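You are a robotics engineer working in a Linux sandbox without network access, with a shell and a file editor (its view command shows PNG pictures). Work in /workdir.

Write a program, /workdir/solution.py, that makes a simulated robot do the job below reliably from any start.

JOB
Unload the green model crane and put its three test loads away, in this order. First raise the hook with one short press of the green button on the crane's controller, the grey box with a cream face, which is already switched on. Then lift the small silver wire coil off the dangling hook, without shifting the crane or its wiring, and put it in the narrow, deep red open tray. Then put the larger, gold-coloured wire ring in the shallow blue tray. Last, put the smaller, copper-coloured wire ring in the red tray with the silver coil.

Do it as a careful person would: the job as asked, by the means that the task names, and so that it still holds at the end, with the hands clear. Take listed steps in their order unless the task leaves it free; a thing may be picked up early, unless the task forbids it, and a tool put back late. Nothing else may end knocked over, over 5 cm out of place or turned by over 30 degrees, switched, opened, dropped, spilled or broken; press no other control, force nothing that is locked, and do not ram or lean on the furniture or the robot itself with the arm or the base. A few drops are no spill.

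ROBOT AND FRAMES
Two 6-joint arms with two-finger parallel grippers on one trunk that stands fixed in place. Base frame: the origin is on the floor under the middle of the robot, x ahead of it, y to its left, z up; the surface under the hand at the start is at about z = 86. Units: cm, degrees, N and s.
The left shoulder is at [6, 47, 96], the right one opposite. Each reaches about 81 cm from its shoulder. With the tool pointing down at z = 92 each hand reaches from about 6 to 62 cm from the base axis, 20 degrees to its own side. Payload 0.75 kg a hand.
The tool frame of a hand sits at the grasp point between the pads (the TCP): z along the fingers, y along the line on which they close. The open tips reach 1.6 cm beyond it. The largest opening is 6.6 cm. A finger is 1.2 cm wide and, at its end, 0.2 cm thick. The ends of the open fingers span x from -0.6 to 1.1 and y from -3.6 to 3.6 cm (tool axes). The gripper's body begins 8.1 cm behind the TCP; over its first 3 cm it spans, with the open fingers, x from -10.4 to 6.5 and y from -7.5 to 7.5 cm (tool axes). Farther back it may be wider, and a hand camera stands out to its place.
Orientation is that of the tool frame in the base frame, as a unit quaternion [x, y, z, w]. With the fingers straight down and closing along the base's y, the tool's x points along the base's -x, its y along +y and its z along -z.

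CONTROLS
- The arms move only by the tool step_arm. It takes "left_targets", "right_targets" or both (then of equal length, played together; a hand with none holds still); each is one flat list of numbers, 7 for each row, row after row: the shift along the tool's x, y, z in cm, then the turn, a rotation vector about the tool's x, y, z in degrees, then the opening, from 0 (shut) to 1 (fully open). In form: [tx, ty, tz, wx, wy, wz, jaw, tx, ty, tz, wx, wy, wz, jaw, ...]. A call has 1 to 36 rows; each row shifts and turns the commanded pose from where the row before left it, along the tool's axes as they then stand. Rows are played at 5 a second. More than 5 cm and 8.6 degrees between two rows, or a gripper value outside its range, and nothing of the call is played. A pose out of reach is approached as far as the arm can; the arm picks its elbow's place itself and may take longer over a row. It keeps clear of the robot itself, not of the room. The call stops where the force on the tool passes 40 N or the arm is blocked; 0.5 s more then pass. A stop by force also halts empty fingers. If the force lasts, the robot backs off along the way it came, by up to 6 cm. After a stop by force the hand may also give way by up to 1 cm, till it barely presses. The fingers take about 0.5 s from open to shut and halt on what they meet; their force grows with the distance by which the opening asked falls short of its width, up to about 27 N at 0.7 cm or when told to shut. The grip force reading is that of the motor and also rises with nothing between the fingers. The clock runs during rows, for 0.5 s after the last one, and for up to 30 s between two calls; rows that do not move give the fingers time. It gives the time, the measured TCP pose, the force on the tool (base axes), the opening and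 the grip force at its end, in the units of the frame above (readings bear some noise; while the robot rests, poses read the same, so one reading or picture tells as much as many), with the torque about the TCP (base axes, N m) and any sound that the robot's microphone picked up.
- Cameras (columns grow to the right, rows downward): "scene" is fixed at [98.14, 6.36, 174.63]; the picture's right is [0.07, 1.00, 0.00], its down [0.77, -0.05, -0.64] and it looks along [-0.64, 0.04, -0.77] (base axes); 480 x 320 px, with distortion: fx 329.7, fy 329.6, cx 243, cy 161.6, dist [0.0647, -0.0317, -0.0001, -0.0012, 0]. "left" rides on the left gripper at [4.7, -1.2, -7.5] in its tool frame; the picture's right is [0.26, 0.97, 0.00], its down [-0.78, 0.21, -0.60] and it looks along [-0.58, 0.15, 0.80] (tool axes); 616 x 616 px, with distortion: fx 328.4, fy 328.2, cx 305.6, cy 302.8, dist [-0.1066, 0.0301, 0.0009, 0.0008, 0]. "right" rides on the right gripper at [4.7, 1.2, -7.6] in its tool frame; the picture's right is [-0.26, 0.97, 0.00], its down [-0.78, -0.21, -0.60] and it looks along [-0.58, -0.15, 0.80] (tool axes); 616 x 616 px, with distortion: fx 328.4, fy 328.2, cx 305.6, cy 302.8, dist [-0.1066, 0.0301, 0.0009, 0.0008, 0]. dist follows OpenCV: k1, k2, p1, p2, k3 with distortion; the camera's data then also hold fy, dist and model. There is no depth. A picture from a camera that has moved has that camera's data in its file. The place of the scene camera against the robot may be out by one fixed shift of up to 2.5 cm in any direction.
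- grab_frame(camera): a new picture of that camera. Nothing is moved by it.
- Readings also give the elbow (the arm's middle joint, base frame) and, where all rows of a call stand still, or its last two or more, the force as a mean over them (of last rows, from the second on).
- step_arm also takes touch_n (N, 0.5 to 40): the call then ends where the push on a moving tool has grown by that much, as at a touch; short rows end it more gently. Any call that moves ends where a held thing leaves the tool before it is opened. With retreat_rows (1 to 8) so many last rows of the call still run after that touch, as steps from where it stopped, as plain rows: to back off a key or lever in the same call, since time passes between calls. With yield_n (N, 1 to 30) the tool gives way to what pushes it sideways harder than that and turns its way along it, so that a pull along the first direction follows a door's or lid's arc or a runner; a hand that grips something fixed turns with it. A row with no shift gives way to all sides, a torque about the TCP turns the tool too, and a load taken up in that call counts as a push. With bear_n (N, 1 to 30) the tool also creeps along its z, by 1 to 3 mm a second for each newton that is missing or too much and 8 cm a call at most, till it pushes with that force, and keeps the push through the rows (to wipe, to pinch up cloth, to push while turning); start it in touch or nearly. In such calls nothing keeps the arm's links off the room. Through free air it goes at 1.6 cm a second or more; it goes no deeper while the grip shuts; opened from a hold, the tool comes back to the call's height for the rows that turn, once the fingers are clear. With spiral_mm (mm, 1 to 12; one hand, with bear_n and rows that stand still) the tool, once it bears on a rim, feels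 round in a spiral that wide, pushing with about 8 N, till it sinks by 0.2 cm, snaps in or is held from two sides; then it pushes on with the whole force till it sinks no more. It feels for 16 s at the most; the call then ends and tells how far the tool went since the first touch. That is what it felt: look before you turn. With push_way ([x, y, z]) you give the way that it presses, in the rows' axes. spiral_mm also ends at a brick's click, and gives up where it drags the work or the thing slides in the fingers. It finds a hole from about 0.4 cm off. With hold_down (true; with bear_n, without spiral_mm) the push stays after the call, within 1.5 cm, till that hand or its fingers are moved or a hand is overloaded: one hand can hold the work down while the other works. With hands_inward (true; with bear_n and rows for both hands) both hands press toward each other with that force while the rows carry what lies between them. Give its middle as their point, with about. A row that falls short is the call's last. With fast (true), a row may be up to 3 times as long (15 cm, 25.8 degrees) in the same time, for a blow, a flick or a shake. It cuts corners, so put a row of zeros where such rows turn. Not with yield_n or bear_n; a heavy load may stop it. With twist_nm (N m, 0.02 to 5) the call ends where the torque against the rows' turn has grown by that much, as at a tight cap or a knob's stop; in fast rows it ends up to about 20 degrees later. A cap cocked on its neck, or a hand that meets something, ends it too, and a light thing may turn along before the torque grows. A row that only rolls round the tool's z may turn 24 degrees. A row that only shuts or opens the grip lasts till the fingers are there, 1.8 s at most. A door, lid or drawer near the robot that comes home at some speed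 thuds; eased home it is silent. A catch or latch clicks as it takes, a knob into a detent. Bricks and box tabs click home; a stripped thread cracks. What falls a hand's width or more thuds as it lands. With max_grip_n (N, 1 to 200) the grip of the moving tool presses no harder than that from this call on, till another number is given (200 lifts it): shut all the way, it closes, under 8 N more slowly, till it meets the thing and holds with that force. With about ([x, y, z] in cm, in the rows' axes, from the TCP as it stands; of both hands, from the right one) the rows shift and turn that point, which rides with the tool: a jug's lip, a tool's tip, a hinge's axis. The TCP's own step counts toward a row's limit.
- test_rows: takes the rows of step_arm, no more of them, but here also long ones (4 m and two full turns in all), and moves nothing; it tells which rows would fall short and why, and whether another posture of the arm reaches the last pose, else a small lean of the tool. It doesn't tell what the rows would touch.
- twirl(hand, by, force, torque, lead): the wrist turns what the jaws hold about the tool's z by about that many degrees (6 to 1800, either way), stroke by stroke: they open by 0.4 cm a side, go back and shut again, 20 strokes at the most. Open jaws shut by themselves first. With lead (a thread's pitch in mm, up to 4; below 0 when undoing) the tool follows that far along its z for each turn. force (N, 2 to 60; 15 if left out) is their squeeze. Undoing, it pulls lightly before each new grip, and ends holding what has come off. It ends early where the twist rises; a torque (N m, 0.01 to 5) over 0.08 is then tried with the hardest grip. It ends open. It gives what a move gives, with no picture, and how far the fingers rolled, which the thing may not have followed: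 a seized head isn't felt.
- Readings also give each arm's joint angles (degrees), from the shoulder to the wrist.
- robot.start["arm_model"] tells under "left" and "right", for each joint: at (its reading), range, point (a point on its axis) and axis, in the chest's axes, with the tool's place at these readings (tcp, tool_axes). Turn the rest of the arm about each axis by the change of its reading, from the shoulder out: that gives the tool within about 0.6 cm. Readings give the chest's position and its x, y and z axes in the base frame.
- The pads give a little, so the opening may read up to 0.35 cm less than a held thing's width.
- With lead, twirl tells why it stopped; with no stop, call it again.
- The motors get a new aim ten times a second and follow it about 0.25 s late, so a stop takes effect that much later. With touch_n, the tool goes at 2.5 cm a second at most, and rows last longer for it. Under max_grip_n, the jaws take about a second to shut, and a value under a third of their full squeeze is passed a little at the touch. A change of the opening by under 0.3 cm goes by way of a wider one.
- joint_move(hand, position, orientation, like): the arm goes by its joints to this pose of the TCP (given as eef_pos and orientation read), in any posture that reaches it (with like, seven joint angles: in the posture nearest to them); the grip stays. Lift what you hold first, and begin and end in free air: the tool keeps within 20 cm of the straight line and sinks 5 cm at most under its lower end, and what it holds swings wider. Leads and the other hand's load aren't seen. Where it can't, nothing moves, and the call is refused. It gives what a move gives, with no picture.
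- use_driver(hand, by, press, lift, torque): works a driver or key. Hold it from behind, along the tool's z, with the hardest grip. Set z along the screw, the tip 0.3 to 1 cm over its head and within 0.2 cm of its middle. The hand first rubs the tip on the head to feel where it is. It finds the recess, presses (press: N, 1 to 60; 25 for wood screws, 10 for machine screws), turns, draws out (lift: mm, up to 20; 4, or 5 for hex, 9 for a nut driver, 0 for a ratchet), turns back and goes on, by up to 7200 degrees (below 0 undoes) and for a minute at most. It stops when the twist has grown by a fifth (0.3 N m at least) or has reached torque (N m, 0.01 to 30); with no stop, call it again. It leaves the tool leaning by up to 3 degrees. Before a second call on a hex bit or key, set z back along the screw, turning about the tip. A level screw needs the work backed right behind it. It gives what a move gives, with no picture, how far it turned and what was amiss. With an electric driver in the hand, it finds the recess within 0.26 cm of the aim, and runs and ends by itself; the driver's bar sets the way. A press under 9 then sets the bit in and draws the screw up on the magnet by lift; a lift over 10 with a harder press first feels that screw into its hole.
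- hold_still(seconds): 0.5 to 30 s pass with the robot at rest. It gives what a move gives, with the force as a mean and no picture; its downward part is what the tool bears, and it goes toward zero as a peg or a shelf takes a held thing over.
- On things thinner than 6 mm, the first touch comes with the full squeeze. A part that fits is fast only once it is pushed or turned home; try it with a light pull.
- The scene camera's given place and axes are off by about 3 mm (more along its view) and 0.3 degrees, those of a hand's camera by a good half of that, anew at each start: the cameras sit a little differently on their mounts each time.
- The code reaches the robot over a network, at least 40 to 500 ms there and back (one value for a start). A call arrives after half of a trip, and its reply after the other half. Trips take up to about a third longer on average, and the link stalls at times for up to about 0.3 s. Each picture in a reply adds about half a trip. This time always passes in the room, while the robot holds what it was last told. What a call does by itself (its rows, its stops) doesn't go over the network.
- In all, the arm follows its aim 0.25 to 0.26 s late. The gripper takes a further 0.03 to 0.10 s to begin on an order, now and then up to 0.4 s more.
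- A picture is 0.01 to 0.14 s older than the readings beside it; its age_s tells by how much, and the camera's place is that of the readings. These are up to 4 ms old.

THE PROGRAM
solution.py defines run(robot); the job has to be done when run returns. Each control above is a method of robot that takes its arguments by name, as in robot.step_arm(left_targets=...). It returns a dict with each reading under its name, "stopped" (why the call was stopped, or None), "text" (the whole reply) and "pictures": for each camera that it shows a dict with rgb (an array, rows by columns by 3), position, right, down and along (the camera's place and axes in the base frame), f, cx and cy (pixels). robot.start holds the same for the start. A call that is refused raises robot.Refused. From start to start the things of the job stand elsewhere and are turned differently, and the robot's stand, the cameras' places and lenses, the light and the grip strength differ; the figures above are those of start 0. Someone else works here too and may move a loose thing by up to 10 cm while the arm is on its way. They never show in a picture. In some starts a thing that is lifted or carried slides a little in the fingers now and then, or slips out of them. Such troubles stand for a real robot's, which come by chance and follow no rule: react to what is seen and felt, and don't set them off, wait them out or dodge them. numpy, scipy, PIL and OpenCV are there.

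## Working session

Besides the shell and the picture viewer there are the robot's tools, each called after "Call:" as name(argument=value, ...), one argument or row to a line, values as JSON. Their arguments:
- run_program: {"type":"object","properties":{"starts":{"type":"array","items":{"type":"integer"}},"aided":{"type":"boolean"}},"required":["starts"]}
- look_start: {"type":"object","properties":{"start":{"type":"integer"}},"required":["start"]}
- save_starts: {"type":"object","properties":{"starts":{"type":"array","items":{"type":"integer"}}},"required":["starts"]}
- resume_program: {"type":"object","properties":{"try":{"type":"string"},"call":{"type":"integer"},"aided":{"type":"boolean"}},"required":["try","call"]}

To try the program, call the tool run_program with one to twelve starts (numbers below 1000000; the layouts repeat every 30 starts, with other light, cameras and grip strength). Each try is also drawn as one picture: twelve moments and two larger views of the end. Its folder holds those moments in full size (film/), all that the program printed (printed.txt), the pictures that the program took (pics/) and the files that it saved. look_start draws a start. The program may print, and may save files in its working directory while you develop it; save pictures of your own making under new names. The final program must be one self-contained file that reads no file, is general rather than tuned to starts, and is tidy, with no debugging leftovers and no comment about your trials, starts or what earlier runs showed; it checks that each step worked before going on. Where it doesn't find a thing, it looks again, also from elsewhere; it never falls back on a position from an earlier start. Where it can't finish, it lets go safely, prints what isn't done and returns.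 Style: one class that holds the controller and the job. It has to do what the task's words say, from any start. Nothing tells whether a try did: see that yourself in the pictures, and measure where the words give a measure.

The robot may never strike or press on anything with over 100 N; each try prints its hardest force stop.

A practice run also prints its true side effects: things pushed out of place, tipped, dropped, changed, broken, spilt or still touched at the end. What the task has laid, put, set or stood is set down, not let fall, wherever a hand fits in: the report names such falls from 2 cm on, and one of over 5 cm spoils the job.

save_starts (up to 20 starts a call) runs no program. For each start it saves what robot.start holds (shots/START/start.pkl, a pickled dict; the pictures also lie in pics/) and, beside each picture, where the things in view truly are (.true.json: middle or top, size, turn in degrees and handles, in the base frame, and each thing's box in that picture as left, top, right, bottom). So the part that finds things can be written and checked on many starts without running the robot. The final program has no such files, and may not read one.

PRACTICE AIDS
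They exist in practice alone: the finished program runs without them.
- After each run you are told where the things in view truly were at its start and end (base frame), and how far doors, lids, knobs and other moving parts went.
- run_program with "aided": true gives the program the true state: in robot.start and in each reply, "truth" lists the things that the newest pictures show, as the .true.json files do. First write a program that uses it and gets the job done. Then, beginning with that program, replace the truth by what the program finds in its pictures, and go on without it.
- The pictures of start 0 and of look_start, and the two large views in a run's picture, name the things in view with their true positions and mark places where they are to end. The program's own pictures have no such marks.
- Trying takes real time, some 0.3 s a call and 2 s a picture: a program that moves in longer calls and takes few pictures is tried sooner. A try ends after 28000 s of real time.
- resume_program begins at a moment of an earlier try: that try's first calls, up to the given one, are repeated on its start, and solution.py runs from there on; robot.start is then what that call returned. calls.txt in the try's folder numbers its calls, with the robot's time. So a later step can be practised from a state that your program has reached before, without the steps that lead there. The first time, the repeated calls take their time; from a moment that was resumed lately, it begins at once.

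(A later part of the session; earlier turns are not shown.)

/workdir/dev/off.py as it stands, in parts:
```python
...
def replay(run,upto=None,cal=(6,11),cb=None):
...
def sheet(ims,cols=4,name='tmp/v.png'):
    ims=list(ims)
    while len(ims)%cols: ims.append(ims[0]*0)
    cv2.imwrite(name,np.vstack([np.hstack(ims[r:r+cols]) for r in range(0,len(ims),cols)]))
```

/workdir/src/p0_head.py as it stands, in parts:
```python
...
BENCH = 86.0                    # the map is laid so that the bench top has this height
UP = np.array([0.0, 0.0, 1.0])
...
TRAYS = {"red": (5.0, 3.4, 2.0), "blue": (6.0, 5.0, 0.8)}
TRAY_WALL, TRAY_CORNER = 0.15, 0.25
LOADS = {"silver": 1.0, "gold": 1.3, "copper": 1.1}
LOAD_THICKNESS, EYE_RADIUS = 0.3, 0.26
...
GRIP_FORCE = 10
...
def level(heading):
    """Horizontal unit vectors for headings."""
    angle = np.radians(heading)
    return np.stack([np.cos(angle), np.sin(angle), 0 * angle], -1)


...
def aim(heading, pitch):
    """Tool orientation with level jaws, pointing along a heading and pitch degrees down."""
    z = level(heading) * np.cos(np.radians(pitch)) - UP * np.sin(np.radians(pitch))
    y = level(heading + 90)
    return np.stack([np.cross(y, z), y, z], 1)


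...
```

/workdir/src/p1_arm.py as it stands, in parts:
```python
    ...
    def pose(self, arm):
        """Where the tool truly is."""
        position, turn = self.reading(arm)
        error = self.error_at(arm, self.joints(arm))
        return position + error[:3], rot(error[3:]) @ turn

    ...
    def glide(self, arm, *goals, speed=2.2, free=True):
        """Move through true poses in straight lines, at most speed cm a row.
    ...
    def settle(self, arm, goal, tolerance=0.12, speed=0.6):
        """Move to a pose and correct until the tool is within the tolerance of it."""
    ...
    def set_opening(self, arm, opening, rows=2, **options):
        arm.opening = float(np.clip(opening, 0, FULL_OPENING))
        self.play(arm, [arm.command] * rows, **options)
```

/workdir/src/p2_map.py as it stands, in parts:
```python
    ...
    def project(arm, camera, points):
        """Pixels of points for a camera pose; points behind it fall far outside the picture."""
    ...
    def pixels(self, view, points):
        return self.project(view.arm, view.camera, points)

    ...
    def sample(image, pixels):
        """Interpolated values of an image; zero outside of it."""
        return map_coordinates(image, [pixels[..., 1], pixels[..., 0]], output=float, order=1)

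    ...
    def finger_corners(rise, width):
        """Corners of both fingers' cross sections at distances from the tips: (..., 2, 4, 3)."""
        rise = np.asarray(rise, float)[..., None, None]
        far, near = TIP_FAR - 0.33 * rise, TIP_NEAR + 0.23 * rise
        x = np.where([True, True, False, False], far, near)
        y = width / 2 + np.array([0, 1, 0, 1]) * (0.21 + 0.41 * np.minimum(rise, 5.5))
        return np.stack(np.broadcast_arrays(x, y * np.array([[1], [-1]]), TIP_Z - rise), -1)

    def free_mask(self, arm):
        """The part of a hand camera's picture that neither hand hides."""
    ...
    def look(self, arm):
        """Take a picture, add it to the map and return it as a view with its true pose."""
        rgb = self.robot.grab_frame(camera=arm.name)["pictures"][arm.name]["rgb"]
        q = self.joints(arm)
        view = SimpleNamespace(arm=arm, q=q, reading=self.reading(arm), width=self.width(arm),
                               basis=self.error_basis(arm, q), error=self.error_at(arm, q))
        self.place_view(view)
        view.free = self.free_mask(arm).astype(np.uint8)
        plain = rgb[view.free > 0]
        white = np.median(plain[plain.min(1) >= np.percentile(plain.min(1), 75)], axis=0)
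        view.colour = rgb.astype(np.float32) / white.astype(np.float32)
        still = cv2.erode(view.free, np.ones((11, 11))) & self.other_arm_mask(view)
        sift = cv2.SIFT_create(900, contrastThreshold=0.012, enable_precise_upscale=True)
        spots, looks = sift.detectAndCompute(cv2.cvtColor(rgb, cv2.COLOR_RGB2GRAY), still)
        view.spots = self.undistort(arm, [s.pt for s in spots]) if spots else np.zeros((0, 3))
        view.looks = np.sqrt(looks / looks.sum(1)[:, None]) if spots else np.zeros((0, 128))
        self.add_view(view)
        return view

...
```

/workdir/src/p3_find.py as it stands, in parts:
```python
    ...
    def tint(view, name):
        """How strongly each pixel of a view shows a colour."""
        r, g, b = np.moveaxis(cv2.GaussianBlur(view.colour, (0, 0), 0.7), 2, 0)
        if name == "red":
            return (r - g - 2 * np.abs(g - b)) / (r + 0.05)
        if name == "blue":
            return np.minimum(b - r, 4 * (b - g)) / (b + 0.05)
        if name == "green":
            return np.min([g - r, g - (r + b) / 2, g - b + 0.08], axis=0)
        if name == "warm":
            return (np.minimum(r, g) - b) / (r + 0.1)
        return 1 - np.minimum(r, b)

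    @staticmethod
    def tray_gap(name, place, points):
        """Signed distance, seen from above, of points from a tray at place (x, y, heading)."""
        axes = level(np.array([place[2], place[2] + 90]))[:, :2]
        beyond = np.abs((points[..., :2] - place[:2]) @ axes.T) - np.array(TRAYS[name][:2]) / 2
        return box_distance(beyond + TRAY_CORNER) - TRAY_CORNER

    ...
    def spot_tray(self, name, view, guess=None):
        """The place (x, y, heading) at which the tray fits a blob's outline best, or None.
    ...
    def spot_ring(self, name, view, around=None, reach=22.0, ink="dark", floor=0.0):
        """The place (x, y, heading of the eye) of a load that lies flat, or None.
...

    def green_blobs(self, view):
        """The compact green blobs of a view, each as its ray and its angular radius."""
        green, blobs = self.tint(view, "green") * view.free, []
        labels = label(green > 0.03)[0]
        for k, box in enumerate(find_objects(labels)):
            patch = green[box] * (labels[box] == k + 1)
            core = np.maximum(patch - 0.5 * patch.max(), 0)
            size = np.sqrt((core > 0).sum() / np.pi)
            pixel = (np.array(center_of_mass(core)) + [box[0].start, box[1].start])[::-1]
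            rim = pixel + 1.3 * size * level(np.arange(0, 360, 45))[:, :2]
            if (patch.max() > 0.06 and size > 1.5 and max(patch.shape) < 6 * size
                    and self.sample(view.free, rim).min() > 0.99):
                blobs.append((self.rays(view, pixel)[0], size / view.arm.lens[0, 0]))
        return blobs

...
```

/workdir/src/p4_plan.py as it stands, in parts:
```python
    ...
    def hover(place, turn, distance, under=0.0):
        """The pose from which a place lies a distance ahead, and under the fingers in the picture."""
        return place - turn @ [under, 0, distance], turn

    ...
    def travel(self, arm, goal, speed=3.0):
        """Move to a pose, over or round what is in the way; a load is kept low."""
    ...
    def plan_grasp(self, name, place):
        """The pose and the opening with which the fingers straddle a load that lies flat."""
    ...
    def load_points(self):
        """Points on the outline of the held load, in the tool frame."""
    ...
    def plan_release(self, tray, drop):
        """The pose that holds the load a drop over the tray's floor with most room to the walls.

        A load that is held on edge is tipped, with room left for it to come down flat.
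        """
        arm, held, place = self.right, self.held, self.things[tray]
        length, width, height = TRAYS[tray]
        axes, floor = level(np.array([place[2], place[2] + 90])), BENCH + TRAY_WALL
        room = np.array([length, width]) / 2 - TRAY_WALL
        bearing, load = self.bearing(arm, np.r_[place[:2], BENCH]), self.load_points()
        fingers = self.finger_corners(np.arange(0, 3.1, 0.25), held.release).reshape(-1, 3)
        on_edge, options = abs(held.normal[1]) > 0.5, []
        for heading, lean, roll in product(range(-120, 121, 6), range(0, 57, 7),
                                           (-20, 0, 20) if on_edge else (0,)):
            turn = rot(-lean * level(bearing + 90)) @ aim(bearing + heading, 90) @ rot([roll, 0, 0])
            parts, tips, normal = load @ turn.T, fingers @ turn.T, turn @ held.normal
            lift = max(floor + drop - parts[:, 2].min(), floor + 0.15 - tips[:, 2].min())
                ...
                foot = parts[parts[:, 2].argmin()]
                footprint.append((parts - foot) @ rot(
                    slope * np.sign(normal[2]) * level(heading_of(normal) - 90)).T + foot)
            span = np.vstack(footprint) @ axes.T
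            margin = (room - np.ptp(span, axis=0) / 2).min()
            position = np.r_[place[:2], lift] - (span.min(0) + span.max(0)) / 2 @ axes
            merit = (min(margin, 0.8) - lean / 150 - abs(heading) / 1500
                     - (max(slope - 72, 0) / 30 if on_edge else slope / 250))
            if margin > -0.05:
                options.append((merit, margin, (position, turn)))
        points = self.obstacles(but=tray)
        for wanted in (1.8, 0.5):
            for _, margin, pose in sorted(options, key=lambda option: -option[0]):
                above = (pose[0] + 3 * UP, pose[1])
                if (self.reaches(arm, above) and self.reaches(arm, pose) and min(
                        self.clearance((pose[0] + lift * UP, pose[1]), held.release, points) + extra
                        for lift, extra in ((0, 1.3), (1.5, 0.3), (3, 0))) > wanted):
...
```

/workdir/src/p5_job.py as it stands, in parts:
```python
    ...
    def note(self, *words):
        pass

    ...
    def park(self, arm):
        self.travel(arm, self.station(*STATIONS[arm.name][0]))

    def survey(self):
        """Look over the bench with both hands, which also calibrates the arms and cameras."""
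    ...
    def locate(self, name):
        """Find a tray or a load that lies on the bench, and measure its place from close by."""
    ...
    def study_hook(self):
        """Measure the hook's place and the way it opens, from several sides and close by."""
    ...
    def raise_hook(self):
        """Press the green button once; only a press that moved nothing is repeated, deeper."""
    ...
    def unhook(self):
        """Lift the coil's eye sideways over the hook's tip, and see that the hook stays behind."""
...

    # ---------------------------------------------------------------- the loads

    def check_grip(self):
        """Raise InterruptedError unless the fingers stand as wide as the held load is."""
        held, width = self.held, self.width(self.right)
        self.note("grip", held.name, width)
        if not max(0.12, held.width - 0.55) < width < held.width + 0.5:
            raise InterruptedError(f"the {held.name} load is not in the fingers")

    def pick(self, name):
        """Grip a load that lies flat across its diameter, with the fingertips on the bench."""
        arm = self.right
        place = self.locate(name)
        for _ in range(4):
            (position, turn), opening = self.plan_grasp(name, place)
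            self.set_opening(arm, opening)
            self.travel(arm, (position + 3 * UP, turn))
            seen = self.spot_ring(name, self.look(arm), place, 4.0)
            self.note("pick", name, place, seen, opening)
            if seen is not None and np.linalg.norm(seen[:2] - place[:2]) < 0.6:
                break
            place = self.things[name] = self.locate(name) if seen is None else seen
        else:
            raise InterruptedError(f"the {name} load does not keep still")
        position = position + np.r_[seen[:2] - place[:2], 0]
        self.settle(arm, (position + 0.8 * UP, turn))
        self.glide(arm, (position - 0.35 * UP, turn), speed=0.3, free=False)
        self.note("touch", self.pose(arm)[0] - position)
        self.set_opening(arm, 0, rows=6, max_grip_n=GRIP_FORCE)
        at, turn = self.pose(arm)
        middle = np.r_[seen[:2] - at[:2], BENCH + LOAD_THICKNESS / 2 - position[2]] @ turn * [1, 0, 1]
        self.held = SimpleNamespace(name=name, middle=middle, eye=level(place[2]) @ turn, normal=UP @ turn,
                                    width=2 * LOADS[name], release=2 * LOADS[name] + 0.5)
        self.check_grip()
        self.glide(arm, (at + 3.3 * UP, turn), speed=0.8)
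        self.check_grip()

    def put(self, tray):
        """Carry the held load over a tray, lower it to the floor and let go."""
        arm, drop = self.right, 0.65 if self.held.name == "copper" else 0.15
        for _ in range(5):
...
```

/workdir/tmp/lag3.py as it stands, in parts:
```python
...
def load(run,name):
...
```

```bash
cd /workdir; cat dev/build.py dev/rec.py dev/ex8.py dev/off.py tmp/sheet.py tmp/t4.py tmp/t8.py; ls runs/011_start1; ls shots | tr '\n' ' '; cat runs/011_start1/notes.txt | cut -c1-200
```

```text
"""python dev/build.py [tail] -> solution.py (parts + optional dev tail)"""
import sys,glob
parts=sorted(glob.glob('src/p*.py'))
s=''.join(open(p).read() for p in parts)
for t in sys.argv[1:]: s+='\n\n'+open(f'dev/{t}.py').read()
open('solution.py','w').write(s)
print(len(s.splitlines()),'lines')
import pickle, time, traceback
np.set_printoptions(suppress=True, linewidth=170, precision=2)
class Rec:
    """robot wrapper that logs"""
    def __init__(s, robot):
        s.r = robot; s.start = robot.start; s.log = []; s.last = robot.start; s.tag = ''; s.moves = []
    def step_arm(s, **kw):
        s.last = s.r.step_arm(**kw); s.moves.append((s.tag, kw, s.last)); return s.last
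    def hold_still(s, **kw):
        s.last = s.r.hold_still(**kw); return s.last
    def grab_frame(s, camera):
        r = s.r.grab_frame(camera=camera)
        s.log.append(dict(tag=s.tag, cam=camera, reply=r, last={k: v for k, v in s.last.items() if k != 'pictures'}))
        return r
    def __getattr__(s, n): return getattr(s.r, n)
    def save(s):
        pickle.dump(s.log, open('log.pkl', 'wb')); pickle.dump(s.start, open('start.pkl', 'wb')); pickle.dump(s.moves, open('moves.pkl', 'wb'))
def run(robot):
    r = Rec(robot); J = CraneJob(r)
    f = open('notes.txt', 'w')
    def note(*w):
        r.tag = str(w[0]); print('%.0f' % r.last['time_s'], len(r.log), *w, file=f, flush=True)
    J.note = note
    try:
        J.run()
    except Exception:
        traceback.print_exc(file=f); print(traceback.format_exc().splitlines()[-1])
        for c in ('left', 'right'): r.grab_frame(c)
    f.close(); r.save()
import sys,pickle,time,glob,json
exec(''.join(open(p).read() for p in sorted(glob.glob('src/p*.py'))))
np.set_printoptions(suppress=True,linewidth=170,precision=2)
def truth(st):
    T={}
    for f in glob.glob(f'shots/{st%30}/pics/*.true.json'):
        for t in json.load(open(f))['things']: T[t['name']]=t
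    return T
class Fake:
    def grab_frame(s,camera): return s.cur['reply']
def replay(run,upto=None,cal=(6,11),cb=None):
    L=pickle.load(open(f'runs/{run}/log.pkl','rb'));f=Fake();f.start=pickle.load(open(f'runs/{run}/start.pkl','rb'))
    J=CraneJob(f);J.all=[]
    for i,l in enumerate(L[:upto]):
        if l['cam']=='scene': continue
        f.cur=l;J.now=l['last'];arm=getattr(J,l['cam'])
        for a in (J.left,J.right): a.opening=J.width(a)
        v=J.look(arm);v.tag=l['tag'];J.all.append(v)
        if i in cal: J.calibrate_mount(arm)
        if cb: cb(J,i,v)
    return J
def crop(J,v,P,half,size=300,marks=None):
    d=P-v.camera[0];dist=np.linalg.norm(d);d/=dist
    r=np.cross(d,UP);r/=np.linalg.norm(r);u=np.cross(r,d)
    g=np.linspace(-half,half,size)
    pts=P+g[None,:,None]*r-g[:,None,None]*u
    px=J.pixels(v,pts).astype(np.float32)
    im=cv2.remap(v.colour,px[...,0],px[...,1],cv2.INTER_CUBIC)
    im=np.clip(im*220,0,255).astype(np.uint8)[:,:,::-1].copy()
    cv2.putText(im,f'{v.number} {getattr(v,"tag","")} d{dist:.0f} h{heading_of(d):.0f} p{np.degrees(np.arcsin(-d[2])):.0f}',(3,14),0,0.45,(0,0,255),1)
    for m in ([] if marks is None else marks):
        e=m-v.camera[0];e=e/(e@d)*dist
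        cv2.circle(im,(int(size/2+e@r/half*size/2),int(size/2-e@u/half*size/2)),1,(0,255,255),-1)
    return im
def sheet(ims,cols=4,name='tmp/v.png'):
    ims=list(ims)
    while len(ims)%cols: ims.append(ims[0]*0)
    cv2.imwrite(name,np.vstack([np.hstack(ims[r:r+cols]) for r in range(0,len(ims),cols)]))
import sys,pickle,cv2,numpy as np
run=sys.argv[1]; idx=[int(a) for a in sys.argv[2].split(',')]; cols=int(sys.argv[3]) if len(sys.argv)>3 else 3
L=pickle.load(open(f'runs/{run}/log.pkl','rb'))
ims=[]
for i in idx:
    l=L[i]; im=l['reply']['pictures'][l['cam']]['rgb'][:,:,::-1].copy()
    if im.shape[0]!=616: im=cv2.resize(im,(616,616))
    else: im=im[::-1,::-1].copy()
    cv2.putText(im,f"{i} {l['tag']}",(5,20),0,0.6,(0,255,255),2); ims.append(im)
while len(ims)%cols: ims.append(ims[0]*0)
cv2.imwrite('tmp/v.png',np.vstack([np.hstack(ims[r:r+cols]) for r in range(0,len(ims),cols)]))
exec(open('dev/off.py').read())
for run in sys.argv[1:]:
    st=int(run.split('start')[1]);T=truth(st)
    J=replay(run);t=time.time()
    b=np.array(T['hook up button']['centre'])
    tr={'red':T['small red tray'],'blue':T['blue load tray'],'gold':T['brass wire coil'],'copper':T['copper wire coil']}
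    print('==',run)
    for n,tt in tr.items():
        s=''
        for v in J.all:
            r=J.spot_tray(n,v) if n in TRAYS else J.spot_ring(n,v)
            if r is None: continue
            d=r[1][:2]-tt['centre'][:2]-([.25,0] if n in LOADS else 0)
            a=(r[1][2]-tt['yaw']-(90 if n=='red' else 0)+90)%180-90 if n in TRAYS else wrap(r[1][2]-180)
            s+=f' [{v.number} q{r[0]:.2f} {d[0]:.2f},{d[1]:.2f},{a:.0f}'+(f' m{r[2]:.2f}]' if len(r)>2 else ']')
        print(n,s)
    for vs in (J.all[1:7],J.all[7:],J.all):
        bt=J.spot_button(vs);bl=J.spot_block(vs)
        print('button',None if bt is None else bt-b-[0,0,.3],'block',None if bl is None else bl-b-[8.1,-20.5,1.4])
    print('%.1fs'%(time.time()-t))
exec(open('dev/off.py').read())
J=replay('011_start1',cal=(5,10),upto=30)
v=J.all
sheet([crop(J,v[25],np.array([34.3,-10.9,86.5]),3.2,500),crop(J,v[24],np.array([34.3,-10.9,86.5]),3.2,500),crop(J,v[29],np.array([31.3,-2.7,86.5]),4,500)],3)
calls.txt
film
film.png
log.pkl
moves.pkl
notes.txt
pics
printed.txt
solution.py
start.pkl
0 1 10 11 12 13 14 15 16 17 18 19 2 20 21 22 23 24 25 26 27 28 29 3 4 5 6 7 8 9 59 15 hook [61.59 -5.44 93.81] 153.85834611114637 [np.float64(0.03436735047750132), np.float64(0.5205741412738455)]
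82 20 rise 1.170296731282022
100 22 grip silver 0.33
107 23 unhook [-0.02 -0.03  0.07]
107 23 grip silver 0.33
115 23 release 0.1807325599605505 [ 33.95 -11.    88.55] [12.32 15.76  0.  ]
120 23 grip silver 0.33
120 24 tray [ 34.21 -10.89 136.88] [ 34.33 -10.83 137.11]
128 24 grip silver 0.33
128 24 release at [-0.01  0.12  0.12]
137 26 located red [ 34.31 -10.86 137.  ]
141 27 located gold [ 42.22 -21.83 180.  ]
145 28 pick gold [ 42.22 -21.83 180.  ] [ 42.22 -21.91 180.  ] 4.0
150 28 touch [-0.01  0.11 -0.07]
154 28 grip gold 2.45
156 28 grip gold 2.45
156 28 release 0.8262591059639153 [31.6  -2.24 87.91] [ 0. -0.  6.]
162 28 grip gold 2.45
162 29 tray [ 31.43  -2.67 162.57] None
164 30 located blue [ 31.31  -2.68 162.88]
164 30 release 0.8248273081113768 [31.48 -2.25 87.91] [0. 0. 6.]
167 30 grip gold 2.45
167 31 tray [ 31.31  -2.68 162.88] None
170 32 located blue [ 31.35  -2.68 162.86]
170 32 release 0.8246253634064291 [31.52 -2.25 87.91] [0. 0. 6.]
172 32 grip gold 2.45
172 33 tray [ 31.35  -2.68 162.86] None
175 34 located blue [ 31.27  -2.67 162.92]
175 34 release 0.8248289735471599 [31.44 -2.24 87.91] [-0. -0.  6.]
177 34 grip gold 2.45
177 35 tray [ 31.27  -2.67 162.92] None
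180 36 located blue [ 31.26  -2.68 162.7 ]
180 36 release 0.8264612073767252 [31.43 -2.25 87.91] [-0. -0.  6.]
182 36 grip gold 2.45
182 37 tray [ 31.26  -2.68 162.7 ] None
185 38 located blue [ 31.4   -2.71 162.89]
Traceback (most recent call last):
  File "solution.py", line 1264, in stow
    self.put(tray)
    ~~~~~~~~^^^^^^
  File "solution.py", line 1238, in put
    raise InterruptedError(f"the {tray} tray does not keep still")
InterruptedError: the blue tray does not keep still

During handling of the above exception, another exception occurred:

Traceback (most recent call last):
  File "solution.py", line 1307, in run
    J.run()
    ~~~~~^^
  File "solution.py", line 1276, in run
    self.stow("gold", "blue")
    ~~~~~~~~~^^^^^^^^^^^^^^^^
  File "solution.py", line 1267, in stow
    raise RuntimeError("stop")
RuntimeError: stop
```

View /workdir/tmp/v.png

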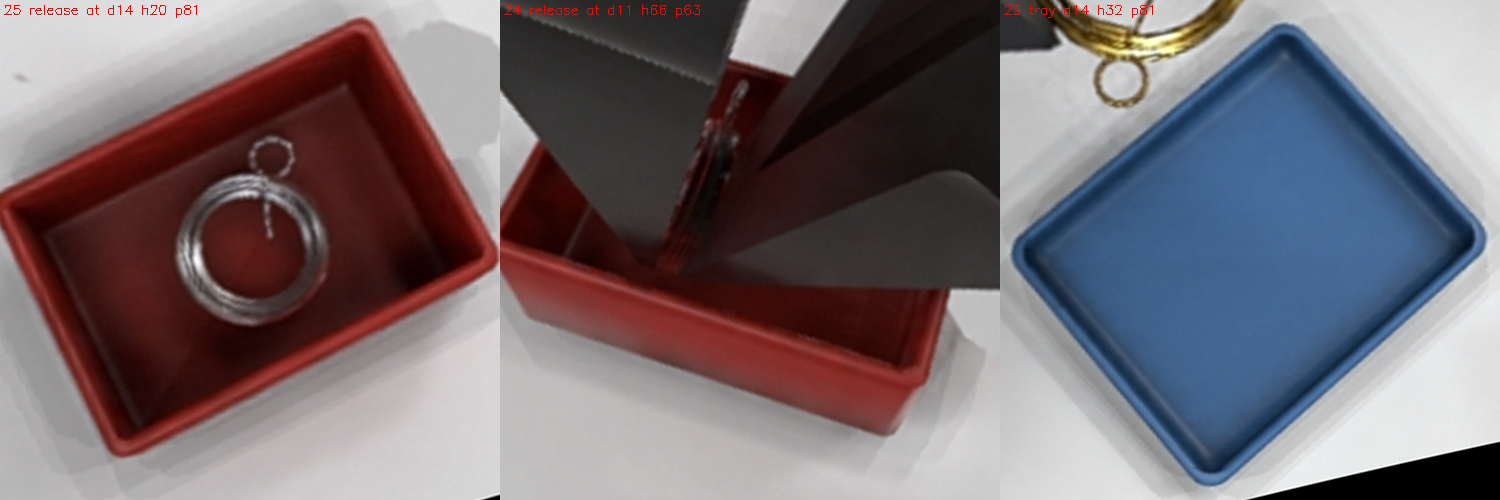

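```bash
cd /workdir; python - <<'E'
import json,glob
T={}
for f in glob.glob('shots/1/pics/*.true.json'):
    d=json.load(open(f))
    for t in d['things']: T[t['name']]=t
for k,t in T.items(): print({a:b for a,b in t.items() if a!='box'})
print([k for k in d.keys()])
E
cat runs/011_start1/printed.txt | tail -30 | cut -c1-400; cat runs/011_start10/notes.txt | head -22 | cut -c1-160
```

```text
{'name': 'hook up button', 'centre': [54.2, 15.0, 90.3], 'handles': [[54.2, 15.0, 90.6]], 'moves': 'slides', 'axis': [0.0, 0.0, -1.0], 'now': -0.0, 'shut_open': [0.0, 0.3]}
{'name': 'solder coil', 'centre': [62.3, -5.5, 91.7], 'size': [2.0, 0.3, 2.5], 'yaw': -118.0, 'tilt': 0, 'foot_top_z': [90.4, 93.0]}
{'name': 'small red tray', 'centre': [35.0, -11.0, 87.0], 'size': [3.4, 5.0, 2.0], 'yaw': -133.0, 'tilt': 0, 'foot_top_z': [86.0, 88.0]}
{'name': 'brass wire coil', 'centre': [42.7, -22.0, 86.2], 'size': [2.6, 0.3, 3.1], 'yaw': -90.0, 'tilt': 90, 'foot_top_z': [86.0, 86.3]}
{'name': 'blue load tray', 'centre': [32.1, -2.8, 86.4], 'size': [6.0, 5.0, 0.8], 'yaw': 163.0, 'tilt': 0, 'foot_top_z': [86.0, 86.8]}
{'name': 'copper wire coil', 'centre': [47.7, -12.0, 86.2], 'size': [2.2, 0.3, 2.7], 'yaw': -90.0, 'tilt': 90, 'foot_top_z': [86.0, 86.3]}
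{'name': 'blue shop towel', 'centre': [37.3, 61.3, 86.1], 'corners': [[47.3, 52.0, 86.1], [46.5, 71.7, 86.2], [26.6, 71.0, 86.2], [27.4, 51.2, 86.1]], 'top_z': 86.2}
{'name': 'crane controller plug', 'centre': [55.3, 69.0, 90.3], 'size': [3.6, 4.0, 4.3], 'yaw': -90.0, 'tilt': 0, 'foot_top_z': [88.1, 92.4]}
{'name': 'crane controller cord', 'centre': [51.7, 50.1, 87.0], 'corners': [[55.8, 24.9, 87.2], [52.3, 69.0, 91.4], [49.1, 69.4, 88.1], [55.8, 24.9, 87.2]], 'top_z': 92.0}
{'name': 'hoist line', 'centre': [62.3, -5.5, 96.3], 'moves': 'slides', 'axis': [0.0, 0.0, -1.0], 'now': 0.0, 'shut_open': [-4.4, 6.9]}
{'name': 'soldering iron rest', 'centre': [67.1, 54.0, 88.3], 'size': [5.6, 17.8, 4.7], 'yaw': -90.0, 'tilt': 0, 'foot_top_z': [86.0, 90.7]}
{'name': 'crane hook', 'centre': [62.3, -5.5, 93.7], 'moves': 'turns', 'axis': [0.47, 0.88, 0.0], 'pivot': [62.3, -5.5, 94.3], 'now': -0.0, 'shut_open': [-100.0, 100.0]}
{'name': 'connector box', 'centre': [60.2, -5.9, 88.0], 'size': [2.0, 4.0, 4.0], 'yaw': -85.0, 'tilt': 0, 'foot_top_z': [86.0, 90.0]}
{'name': 'soldering iron', 'centre': [67.6, 54.0, 89.7], 'size': [17.7, 1.9, 1.9], 'yaw': 180.0, 'tilt': 0, 'foot_top_z': [88.8, 90.7]}
{'name': 'control cable', 'centre': [56.7, 2.3, 86.3], 'corners': [[60.1, -3.0, 86.3], [55.8, 9.4, 87.0], [55.8, 9.4, 87.0], [57.9, -2.6, 86.2]], 'top_z': 87.0}
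{'name': 'solder reel', 'centre': [73.0, 66.0, 87.4], 'size': [5.2, 5.2, 2.8], 'yaw': -90.0, 'tilt': 0, 'foot_top_z': [86.0, 88.8]}
['time_s', 'things']
the blue tray does not keep still; looking again
RuntimeError: stop
58 15 hook [ 61.62 -10.04  93.82] 154.16797009079198 [np.float64(0.2803203790518325), np.float64(0.600495711999304)]
82 20 rise 1.111424286496998
100 22 grip silver 0.33
107 23 unhook [-0.06 -0.08  0.09]
107 23 grip silver 0.33
115 23 release 0.3115056276390995 [34.8   5.82 88.66] [  2.12 -22.93  -8.35]
122 23 grip silver 0.33
122 24 tray [ 34.81   6.08 150.24] [ 35.19   5.5  150.73]
122 24 release 0.29668209258573164 [35.18  5.23 88.66] [  1.89 -22.95  -8.35]
124 24 grip silver 0.33
124 25 tray [ 35.19   5.5  150.73] [ 35.17   5.48 150.55]
133 25 grip silver 0.33
133 25 release at [ 0.   -0.02  0.26]
142 27 located red [ 35.21   5.43 149.76]
147 28 located gold [ 42.75 -26.52 180.  ]
152 29 pick gold [ 42.75 -26.52 180.  ] [ 42.75 -26.52 180.  ] 4.0
157 29 touch [-0.01  0.04 -0.01]
161 29 grip gold 2.46
164 29 grip gold 2.46
164 29 release 0.8229301414173604 [30.61 -8.78 87.91] [0. 0. 6.]
169 29 grip gold 2.41
169 30 tray [ 30.44  -9.15 160.08] None
```

```bash
cd /workdir; cat > tmp/t9.py <<'E'
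exec(open('dev/off.py').read())
J=replay('011_start1',cal=(5,10),upto=24)
J.things['red']=np.array([34.21,-10.89,136.88])
J.things['block']=np.array([61.59,-5.44,95.0])
turn=aim(50,38)
eye=UP@turn*[1,0,1]
J.held=SimpleNamespace(name="silver", middle=np.array([0.03,0,1.5]), eye=eye/np.linalg.norm(eye),normal=np.array([0.0,1,0]), width=LOAD_THICKNESS, release=1.3)
J.note=print
p,t=J.plan_release('red',0.15)
axes=level(np.array([136.88,226.88]))
parts=(J.load_points()@t.T+p-[34.21,-10.89,0]); print(np.ptp(parts@axes.T,axis=0),(parts@axes.T).min(0),(parts@axes.T).max(0),parts[:,2].min(),parts[:,2].max())
f=J.finger_corners(np.arange(0,3.1,.25),1.3).reshape(-1,3)@t.T+p-[34.21,-10.89,0]; f=f[f[:,2]<88.2];print((f@axes.T).min(0),(f@axes.T).max(0),f[:,2].min())
E
python tmp/t9.py
```

```text
release 0.35951252002500067 [ 34.17 -10.92  88.69] [-13.13 -15.1   -5.94]
[0.96 2.25] [-0.99 -1.17] [-0.02  1.08] 86.30000000000001 88.26798263197132
[-1.38 -0.64] [1.38 1.19] 86.895884730647
```

```bash
cd /workdir; python - <<'E'
import re
def sub(path, old, new, n=1):
    s=open(path).read(); assert s.count(old)>=1,(path,old); s=s.replace(old,new) if n==0 else s.replace(old,new,n); open(path,'w').write(s)
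sub('src/p0_head.py','TRAY_WALL, TRAY_CORNER = 0.15, 0.25','TRAY_WALL, TRAY_FLOOR, TRAY_CORNER = 0.28, 0.4, 0.25')
sub('src/p2_map.py','''        view.free = self.free_mask(arm).astype(np.uint8)
        plain''','''        view.free = self.free_mask(arm).astype(np.uint8)
        if self.held and arm is self.right:
            outline = cv2.convexHull(self.project(arm, arm.mount, self.load_points()).astype(np.int32))
            cv2.polylines(cv2.fillConvexPoly(view.free, outline, 0), [outline], True, 0, 20)
        plain''')
sub('src/p4_plan.py','BENCH + TRAY_WALL\n','BENCH + TRAY_FLOOR\n')
sub('src/p4_plan.py','if margin > -0.05:','if margin > -0.3:')
sub('src/p3_find.py','''        if name == "warm":
            return (np.minimum(r, g) - b) / (r + 0.1)
''','''        if name == "warm":
            return (np.minimum(r, g) - b) / (r + 0.1)
        if name == "grey":
            return (np.minimum(r, g) - 0.55 * np.maximum(r, b)) / (r + 0.1)
''')
sub('src/p3_find.py','''    def green_blobs(''','''    def wire_in_tray(self, name, tray, view):
        """The area that shows a load's colour through a tray's opening, and its middle."""
        place, steps = self.things[tray], np.arange(-4, 4, 0.05)
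        grid = np.dstack([*np.meshgrid(place[0] + steps, place[1] + steps),
                          np.full((len(steps),) * 2, BENCH + TRAYS[tray][2])]).reshape(-1, 3)
        grid = grid[(self.tray_gap(tray, place, grid) < -TRAY_WALL) & self.seen(view, grid)]
        image = self.tint(view, "grey" if name == "silver" else "warm")
        wire = grid[self.sample(image, self.pixels(view, grid)) > 0.09]
        return len(wire) * 0.05 ** 2, wire.mean(0) if len(wire) else None

    def green_blobs(''')
s=open('src/p5_job.py').read()
i=s.index('    # ---------------------------------------------------------------- the loads')
s=s[:i]+'''    # ---------------------------------------------------------------- the loads

    def gripping(self):
        """Whether the fingers stand as wide as the held load is."""
        return max(0.12, self.held.width - 0.55) < self.width(self.right) < self.held.width + 0.5

    def check_grip(self):
        self.note("grip", self.held.name, self.width(self.right))
        if not self.gripping():
            raise InterruptedError(f"the {self.held.name} load is not in the fingers")

    def pick(self, name):
        """Grip a load that lies flat across its diameter, with the fingertips on the bench."""
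        arm = self.right
        self.set_opening(arm, 5)
        place = self.locate(name)
        for _ in range(4):
            (position, turn), opening = self.plan_grasp(name, place)
            self.set_opening(arm, opening)
            self.travel(arm, (position + 3 * UP, turn))
            seen = self.spot_ring(name, self.look(arm), place, 4.0)
            self.note("pick", name, place, seen, opening)
            if seen is not None and np.linalg.norm(seen[:2] - place[:2]) < 0.6:
                break
            place = self.things[name] = self.locate(name) if seen is None else seen
        else:
            raise InterruptedError(f"the {name} load does not keep still")
        position = position + np.r_[seen[:2] - place[:2], 0]
        self.settle(arm, (position + 0.8 * UP, turn))
        self.glide(arm, (position - 0.35 * UP, turn), speed=0.3, free=False)
        self.note("touch", self.pose(arm)[0] - position)
        self.set_opening(arm, 0, rows=6, max_grip_n=GRIP_FORCE)
        at, turn = self.pose(arm)
        middle = np.r_[seen[:2] - at[:2], BENCH + LOAD_THICKNESS / 2 - position[2]] @ turn * [1, 0, 1]
        self.held = SimpleNamespace(name=name, middle=middle, eye=level(place[2]) @ turn, normal=UP @ turn,
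                                    width=2 * LOADS[name], release=2 * LOADS[name] + 0.4)
        self.check_grip()
        self.glide(arm, (at + 3.3 * UP, turn), speed=0.8)
        self.check_grip()

    def put(self, tray):
        """Carry the held load over a tray, lower it as far as the fingers fit in and let go."""
        arm = self.right
        drop = 0.9 if tray == "red" and self.held.width > 1 else 0.15
        for _ in range(5):
            if tray not in self.things:
                self.locate(tray)
            position, turn = self.plan_release(tray, drop)
            self.travel(arm, (position + (3.0 - drop) * UP, turn), speed=2.2)
            self.check_grip()
            place, seen = self.things[tray], self.spot_tray(tray, self.look(arm), self.things[tray])
            self.note("tray", place, seen)
            if seen is None:
                self.locate(tray)
                continue
            self.things[tray] = seen
            if np.linalg.norm(seen[:2] - place[:2]) < 0.6 and abs(seen[2] - place[2]) < 4:
                break
        else:
            raise InterruptedError(f"the {tray} tray does not keep still")
        position = position + np.r_[seen[:2] - place[:2], 0]
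        self.settle(arm, (position + (TRAYS[tray][2] + 0.1 - drop) * UP, turn))
        self.settle(arm, (position, turn), 0.16, speed=0.4)
        self.check_grip()
        self.note("release at", self.pose(arm)[0] - position)
        self.look(arm)
        self.set_opening(arm, self.held.release, rows=4)
        self.things[self.held.name], self.held = self.things[tray].copy(), None
        self.glide(arm, (position + 3.5 * UP, turn), speed=0.5)

    def lies_in(self, name, tray):
        """Whether the load shows inside the tray, clear of its rim."""
        self.set_opening(self.right, 5)
        place = self.locate(tray)
        area, middle = self.wire_in_tray(name, tray, self.views[-1])
        self.note("in tray", name, area, None if middle is None else self.tray_gap(tray, place, middle))
        return area > 0.4 and self.tray_gap(tray, place, middle) < -0.7

    def recover(self):
        """After a stop or a slip: remember where a lost load fell, and back the right hand off."""
        arm = self.right
        self.set_opening(arm, arm.opening, rows=4)
        position, turn = self.pose(arm)
        if self.held and (self.coil_hangs or not self.gripping()):
            self.things[self.held.name] = np.r_[(position + turn @ self.held.middle)[:2], 0]
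            self.note("lost", position + turn @ self.held.middle, self.width(arm))
            self.set_opening(arm, self.held.release)
            self.held = None
        if self.coil_hangs:
            self.glide(arm, self.hover(position, turn, 4), speed=0.8)
        elif position[2] < BENCH + 5:
            self.glide(arm, (np.r_[position[:2], BENCH + 5], turn), speed=0.8)

    def stow(self, name, tray):
        """Bring a load into its tray; after a slip or a stop, find it again and go on."""
        for attempt in range(6):
            try:
                if attempt and self.coil_hangs:
                    self.study_hook()
                if self.coil_hangs:
                    self.unhook()
                    self.park(self.left)
                elif not self.held:
                    self.pick(name)
                self.put(tray)
            except InterruptedError as trouble:
                print(f"Looking again: {trouble}")
                self.recover()
            if not self.coil_hangs and not self.held and self.lies_in(name, tray):
                return
        raise RuntimeError("too many attempts failed")

    def run(self):
        self.survey()
        self.raise_hook()
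        self.stow("silver", "red")
        self.stow("gold", "blue")
        self.stow("copper", "red")
        self.park(self.right)
'''
open('src/p5_job.py','w').write(s)
E
cat > tmp/t9.py <<'E'
exec(open('dev/off.py').read())
def cb(J,i,v):
    if i==27:
        J.held=SimpleNamespace(name='gold',middle=np.array([0.33,0,1.45]),eye=np.array([.8,.6,0]),normal=np.array([0,0,-1.]),width=2.6,release=3)
    if i in(28,30,32):
        print(i,J.spot_tray('blue',v,np.array([31.3,-2.68,162.9])))
    if i==25:
        J.things['red']=J.spot_tray('red',v);print(J.things['red'],J.wire_in_tray('silver','red',v),J.wire_in_tray('copper','red',v))
    if i==29:
        J.things['blue']=J.spot_tray('blue',v);print(J.things['blue'],J.wire_in_tray('silver','blue',v),J.wire_in_tray('gold','blue',v))
J=replay('011_start1',cal=(5,10),upto=33,cb=cb)
v=J.all[28]
im=np.clip(v.colour*220,0,255).astype(np.uint8)[:,:,::-1].copy(); im2=im.copy(); im2[v.free==0]//=3
sheet([im[::-1,::-1],im2[::-1,::-1]],2)
E
python tmp/t9.py
```

```text
[ 34.31 -10.86 137.  ] (1.2275000000000003, array([ 34.27, -10.92,  88.  ])) (0.0, None)
28 [ 31.33  -2.63 162.94]
[ 31.32  -2.69 162.79] (0.04000000000000001, array([28.34, -3.6 , 86.8 ])) (0.0, None)
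30 [ 31.31  -2.69 163.12]
32 [ 31.39  -2.65 163.08]
```

View /workdir/tmp/v.png

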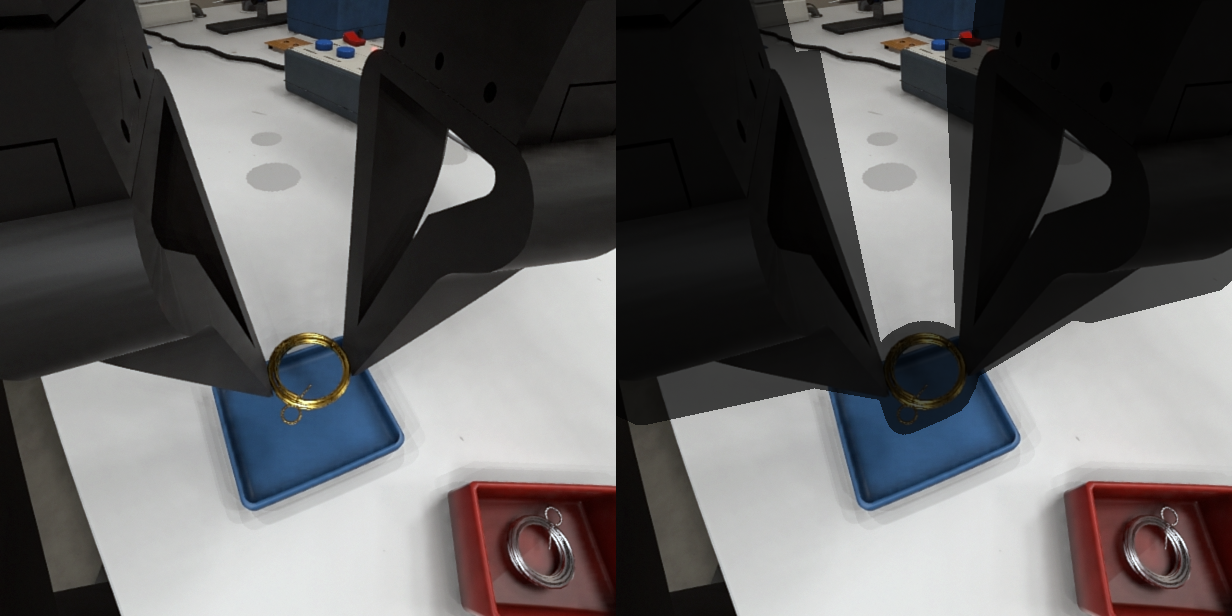

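```bash
cd /workdir; python dev/build.py rec ex8
```

```text
1349 lines
```

Call:
run_program(
  starts=[1,3,8],
  aided=true,
)

```text
start 1: the program ran to its end; ended at 220 s after 116 calls; force stops 0; side effects: none; picture: runs/012_start1/film.png
truly, at the start (base frame, cm): hook up button middle [54.2, 15.0, 90.3], slid to -0.0 (shut 0.0, open 0.3); solder coil middle [62.3, -5.5, 91.7], turned -118.0 degrees; small red tray middle [35.0, -11.0, 87.0], turned -133.0 degrees; brass wire coil middle [42.7, -22.0, 86.2], turned -90.0 degrees; blue load tray middle [32.1, -2.8, 86.4], turned 163.0 degrees; copper wire coil middle [47.7, -12.0, 86.2], turned -90.0 degrees; blue shop towel middle [37.3, 61.3, 86.1]; crane controller plug middle [55.3, 69.0, 90.3], turned -90.0 degrees; crane controller cord middle [51.7, 50.1, 87.0]; hoist line middle [62.3, -5.5, 96.3], slid to 0.0 (shut -4.4, open 6.9); soldering iron rest middle [67.1, 54.0, 88.3], turned -90.0 degrees; crane hook middle [62.3, -5.5, 93.7], turned to -0.0 degrees (shut -100.0, open 100.0); connector box middle [60.2, -5.9, 88.0], turned -85.0 degrees; soldering iron middle [67.6, 54.0, 89.7], turned 180.0 degrees; control cable middle [56.7, 2.3, 86.3]; solder reel middle [73.0, 66.0, 87.4], turned -90.0 degrees
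truly, at the end (base frame, cm): hook up button middle [54.2, 15.0, 90.3], slid to -0.0 (shut 0.0, open 0.3); solder coil middle [35.4, -11.4, 86.6], turned -90.0 degrees; small red tray middle [35.0, -11.0, 87.0], turned -133.0 degrees; brass wire coil middle [31.7, -3.0, 86.6], turned -64.0 degrees; blue load tray middle [32.1, -2.8, 86.4], turned 163.0 degrees; copper wire coil middle [34.8, -10.8, 86.8], turned -97.0 degrees; crane controller cord middle [51.7, 50.1, 87.0]; swing left button middle [54.2, 22.4, 90.3], slid to -0.0 (shut 0.0, open 0.3); swing right button middle [54.2, 19.4, 90.3], slid to -0.0 (shut 0.0, open 0.3); crane power switch middle [57.9, 22.1, 90.3], turned to 12.0 degrees (shut -12.0, open 12.0); hoist line middle [62.3, -5.4, 100.5], turned to -0.3 degrees (shut -80.0, open 80.0); steel rule middle [62.3, -16.7, 86.0], turned -77.0 degrees; hoist line middle [62.3, -5.4, 99.4], slid to -0.25 (shut -1.5, open 2.4); hoist line middle [62.3, -5.4, 98.2], slid to -0.49 (shut -3.0, open 4.6); hoist line middle [62.3, -5.4, 97.1], slid to -0.74 (shut -4.4, open 6.9); crane controller middle [55.8, 17.2, 88.0], turned -90.0 degrees
truly, parts that move: hook up button slides from 0 (shut) to 3 (open) mm: -0 at the start, -0 to -0 on the way, -0 at the end; hoist line slides from -44 (shut) to 69 (open) mm: 0 at the start, -7.4 to 0 on the way, -7.4 at the end; crane hook turns from -100 (shut) to 100 (open) degrees: -0 at the start, -0.3 to 0.3 on the way, 0.3 at the end; swing left button slides from 0 (shut) to 3 (open) mm: -0 at the start, -0 to -0 on the way, -0 at the end; swing right button slides from 0 (shut) to 3 (open) mm: -0 at the start, -0 to -0 on the way, -0 at the end; crane power switch turns from -12 (shut) to 12 (open) degrees: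 12 at the start, 12 to 12 on the way, 12 at the end; hook down button slides from 0 (shut) to 3 (open) mm: -0 at the start, -0 to -0 on the way, -0 at the end; speed dial turns from -60 (shut) to 60 (open) degrees: -0 at the start, -0 to -0 on the way, 0 at the end

start 3: the program ran to its end; ended at 246 s after 119 calls; force stops 0; side effects: none; picture: runs/012_start3/film.png
truly, at the start (base frame, cm): hook up button middle [49.2, 10.0, 90.3], slid to -0.0 (shut 0.0, open 0.3); solder coil middle [57.3, -10.5, 91.7], turned -118.0 degrees; small red tray middle [40.5, -2.0, 87.0], turned -164.0 degrees; brass wire coil middle [37.7, -27.0, 86.2], turned -90.0 degrees; blue load tray middle [43.8, -11.9, 86.4], turned -142.0 degrees; copper wire coil middle [42.7, -17.0, 86.2], turned -90.0 degrees; hook down button middle [49.2, 7.0, 90.3], slid to -0.0 (shut 0.0, open 0.3); swing right button middle [49.2, 14.4, 90.3], slid to -0.0 (shut 0.0, open 0.3); swing left button middle [49.2, 17.4, 90.3], slid to -0.0 (shut 0.0, open 0.3); speed dial middle [52.7, 7.5, 90.7], turned to -0.0 degrees (shut -60.0, open 60.0); crane controller middle [50.8, 12.2, 88.0], turned -90.0 degrees; connector box middle [55.2, -10.9, 88.0], turned -85.0 degrees; crane boom middle [62.0, -15.4, 95.2], turned to -0.0 degrees (shut 0.0, open 360.0); steel rule middle [57.3, -21.7, 86.0], turned -77.0 degrees; crane power switch middle [52.9, 17.1, 90.3], turned to 12.0 degrees (shut -12.0, open 12.0); control cable middle [51.7, -2.7, 86.3]
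truly, at the end (base frame, cm): hook up button middle [49.2, 10.0, 90.3], slid to -0.0 (shut 0.0, open 0.3); solder coil middle [40.9, -2.5, 86.6], turned -105.0 degrees; small red tray middle [40.5, -2.0, 87.0], turned -164.0 degrees; brass wire coil middle [43.7, -12.1, 86.6], turned -25.0 degrees; blue load tray middle [43.8, -11.8, 86.4], turned -142.0 degrees; copper wire coil middle [40.6, -1.6, 86.8], turned 161.0 degrees; hoist line middle [57.3, -10.5, 100.5], turned to 0.4 degrees (shut -80.0, open 80.0); hoist line middle [57.3, -10.5, 99.4], slid to -0.28 (shut -1.5, open 2.4); hoist line middle [57.4, -10.5, 98.2], slid to -0.57 (shut -3.0, open 4.6); hoist line middle [57.4, -10.5, 97.2], slid to -0.85 (shut -4.4, open 6.9); crane hook middle [57.4, -10.5, 94.6], turned to 3.1 degrees (shut -100.0, open 100.0); swing left button middle [49.2, 17.4, 90.3], slid to -0.0 (shut 0.0, open 0.3); connector box middle [55.2, -10.9, 88.0], turned -85.0 degrees; steel rule middle [57.3, -21.7, 86.0], turned -77.0 degrees; crane boom middle [62.0, -15.4, 95.2], turned to 0.0 degrees (shut 0.0, open 360.0); swing right button middle [49.2, 14.4, 90.3], slid to -0.0 (shut 0.0, open 0.3)
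truly, parts that move: hook up button slides from 0 (shut) to 3 (open) mm: -0 at the start, -0 to -0 on the way, -0 at the end; hook down button slides from 0 (shut) to 3 (open) mm: -0 at the start, -0 to -0 on the way, -0 at the end; swing right button slides from 0 (shut) to 3 (open) mm: -0 at the start, -0 to -0 on the way, -0 at the end; swing left button slides from 0 (shut) to 3 (open) mm: -0 at the start, -0 to -0 on the way, -0 at the end; speed dial turns from -60 (shut) to 60 (open) degrees: -0 at the start, -0 to -0 on the way, -0 at the end; crane boom turns from 0 (shut) to 360 (open) degrees: -0 at the start, -0 to -0 on the way, 0 at the end; crane power switch turns from -12 (shut) to 12 (open) degrees: 12 at the start, 12 to 12 on the way, 12 at the end; slewing gear turns from 0 (shut) to 360 (open) degrees: -0 at the start, -0 to -0 on the way, 0 at the end

start 8: the program ran to its end; ended at 301 s after 142 calls; force stops 0; side effects: none; picture: runs/012_start8/film.png
truly, at the start (base frame, cm): hook up button middle [54.2, 10.0, 90.3], slid to -0.0 (shut 0.0, open 0.3); small red tray middle [43.8, -15.5, 87.0], turned 91.0 degrees; brass wire coil middle [42.7, -27.0, 86.2], turned -90.0 degrees; blue load tray middle [35.0, -28.2, 86.4], turned -18.0 degrees; copper wire coil middle [47.7, -17.0, 86.2], turned -90.0 degrees; blue shop towel middle [37.3, 56.3, 86.1]; crane controller plug middle [55.3, 64.0, 90.3], turned -90.0 degrees; crane controller cord middle [51.7, 45.1, 87.0]; soldering iron rest middle [67.1, 49.0, 88.3], turned -90.0 degrees; soldering iron middle [67.7, 49.0, 89.7], turned 180.0 degrees; solder reel middle [73.0, 61.0, 87.4], turned -90.0 degrees; soldering station switch middle [70.9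, 39.0, 92.5], turned to -12.0 degrees (shut -12.0, open 12.0); practice circuit board middle [61.8, 32.0, 86.5], turned -90.0 degrees; crane boom middle [67.0, -15.4, 95.2], turned to -0.0 degrees (shut 0.0, open 360.0); steel rule middle [62.3, -21.7, 86.0], turned -77.0 degrees; connector box middle [60.2, -10.9, 88.0], turned -85.0 degrees
truly, at the end (base frame, cm): hook up button middle [54.2, 10.0, 90.3], slid to -0.0 (shut 0.0, open 0.3); solder coil middle [43.2, -15.5, 86.6], turned -148.0 degrees; small red tray middle [43.8, -15.5, 87.0], turned 91.0 degrees; brass wire coil middle [34.7, -28.3, 86.6], turned -81.0 degrees; blue load tray middle [35.0, -28.2, 86.4], turned -18.0 degrees; blue shop towel middle [37.3, 56.3, 86.1]; crane controller cord middle [51.7, 45.1, 87.0]; hoist line middle [62.3, -10.4, 97.2], slid to -0.91 (shut -4.4, open 6.9); crane hook middle [62.3, -10.4, 94.6], turned to 0.3 degrees (shut -100.0, open 100.0); connector box middle [60.2, -10.9, 88.0], turned -85.0 degrees; swing left button middle [54.2, 17.4, 90.3], slid to -0.0 (shut 0.0, open 0.3); steel rule middle [62.3, -21.7, 86.0], turned -77.0 degrees; control cable middle [56.7, -2.7, 86.3]; swing right button middle [54.2, 14.4, 90.3], slid to -0.0 (shut 0.0, open 0.3); crane boom middle [67.0, -15.4, 95.2], turned to -0.0 degrees (shut 0.0, open 360.0); practice circuit board middle [61.8, 32.0, 86.5], turned -90.0 degrees
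truly, parts that move: hook up button slides from 0 (shut) to 3 (open) mm: -0 at the start, -0 to -0 on the way, -0 at the end; soldering station switch turns from -12 (shut) to 12 (open) degrees: -12 at the start, -12 to -12 on the way, -12 at the end; crane boom turns from 0 (shut) to 360 (open) degrees: -0 at the start, -0 to -0 on the way, -0 at the end; swing left button slides from 0 (shut) to 3 (open) mm: -0 at the start, -0 to -0 on the way, -0 at the end; swing right button slides from 0 (shut) to 3 (open) mm: -0 at the start, -0 to -0 on the way, -0 at the end; crane power switch turns from -12 (shut) to 12 (open) degrees: 12 at the start, 12 to 12 on the way, 12 at the end; hook down button slides from 0 (shut) to 3 (open) mm: -0 at the start, -0 to -0 on the way, -0 at the end; hoist line turns from -80 (shut) to 80 (open) degrees: -0 at the start, -0 to -0 on the way, -0 at the end
Looking again: the red tray does not keep still
```

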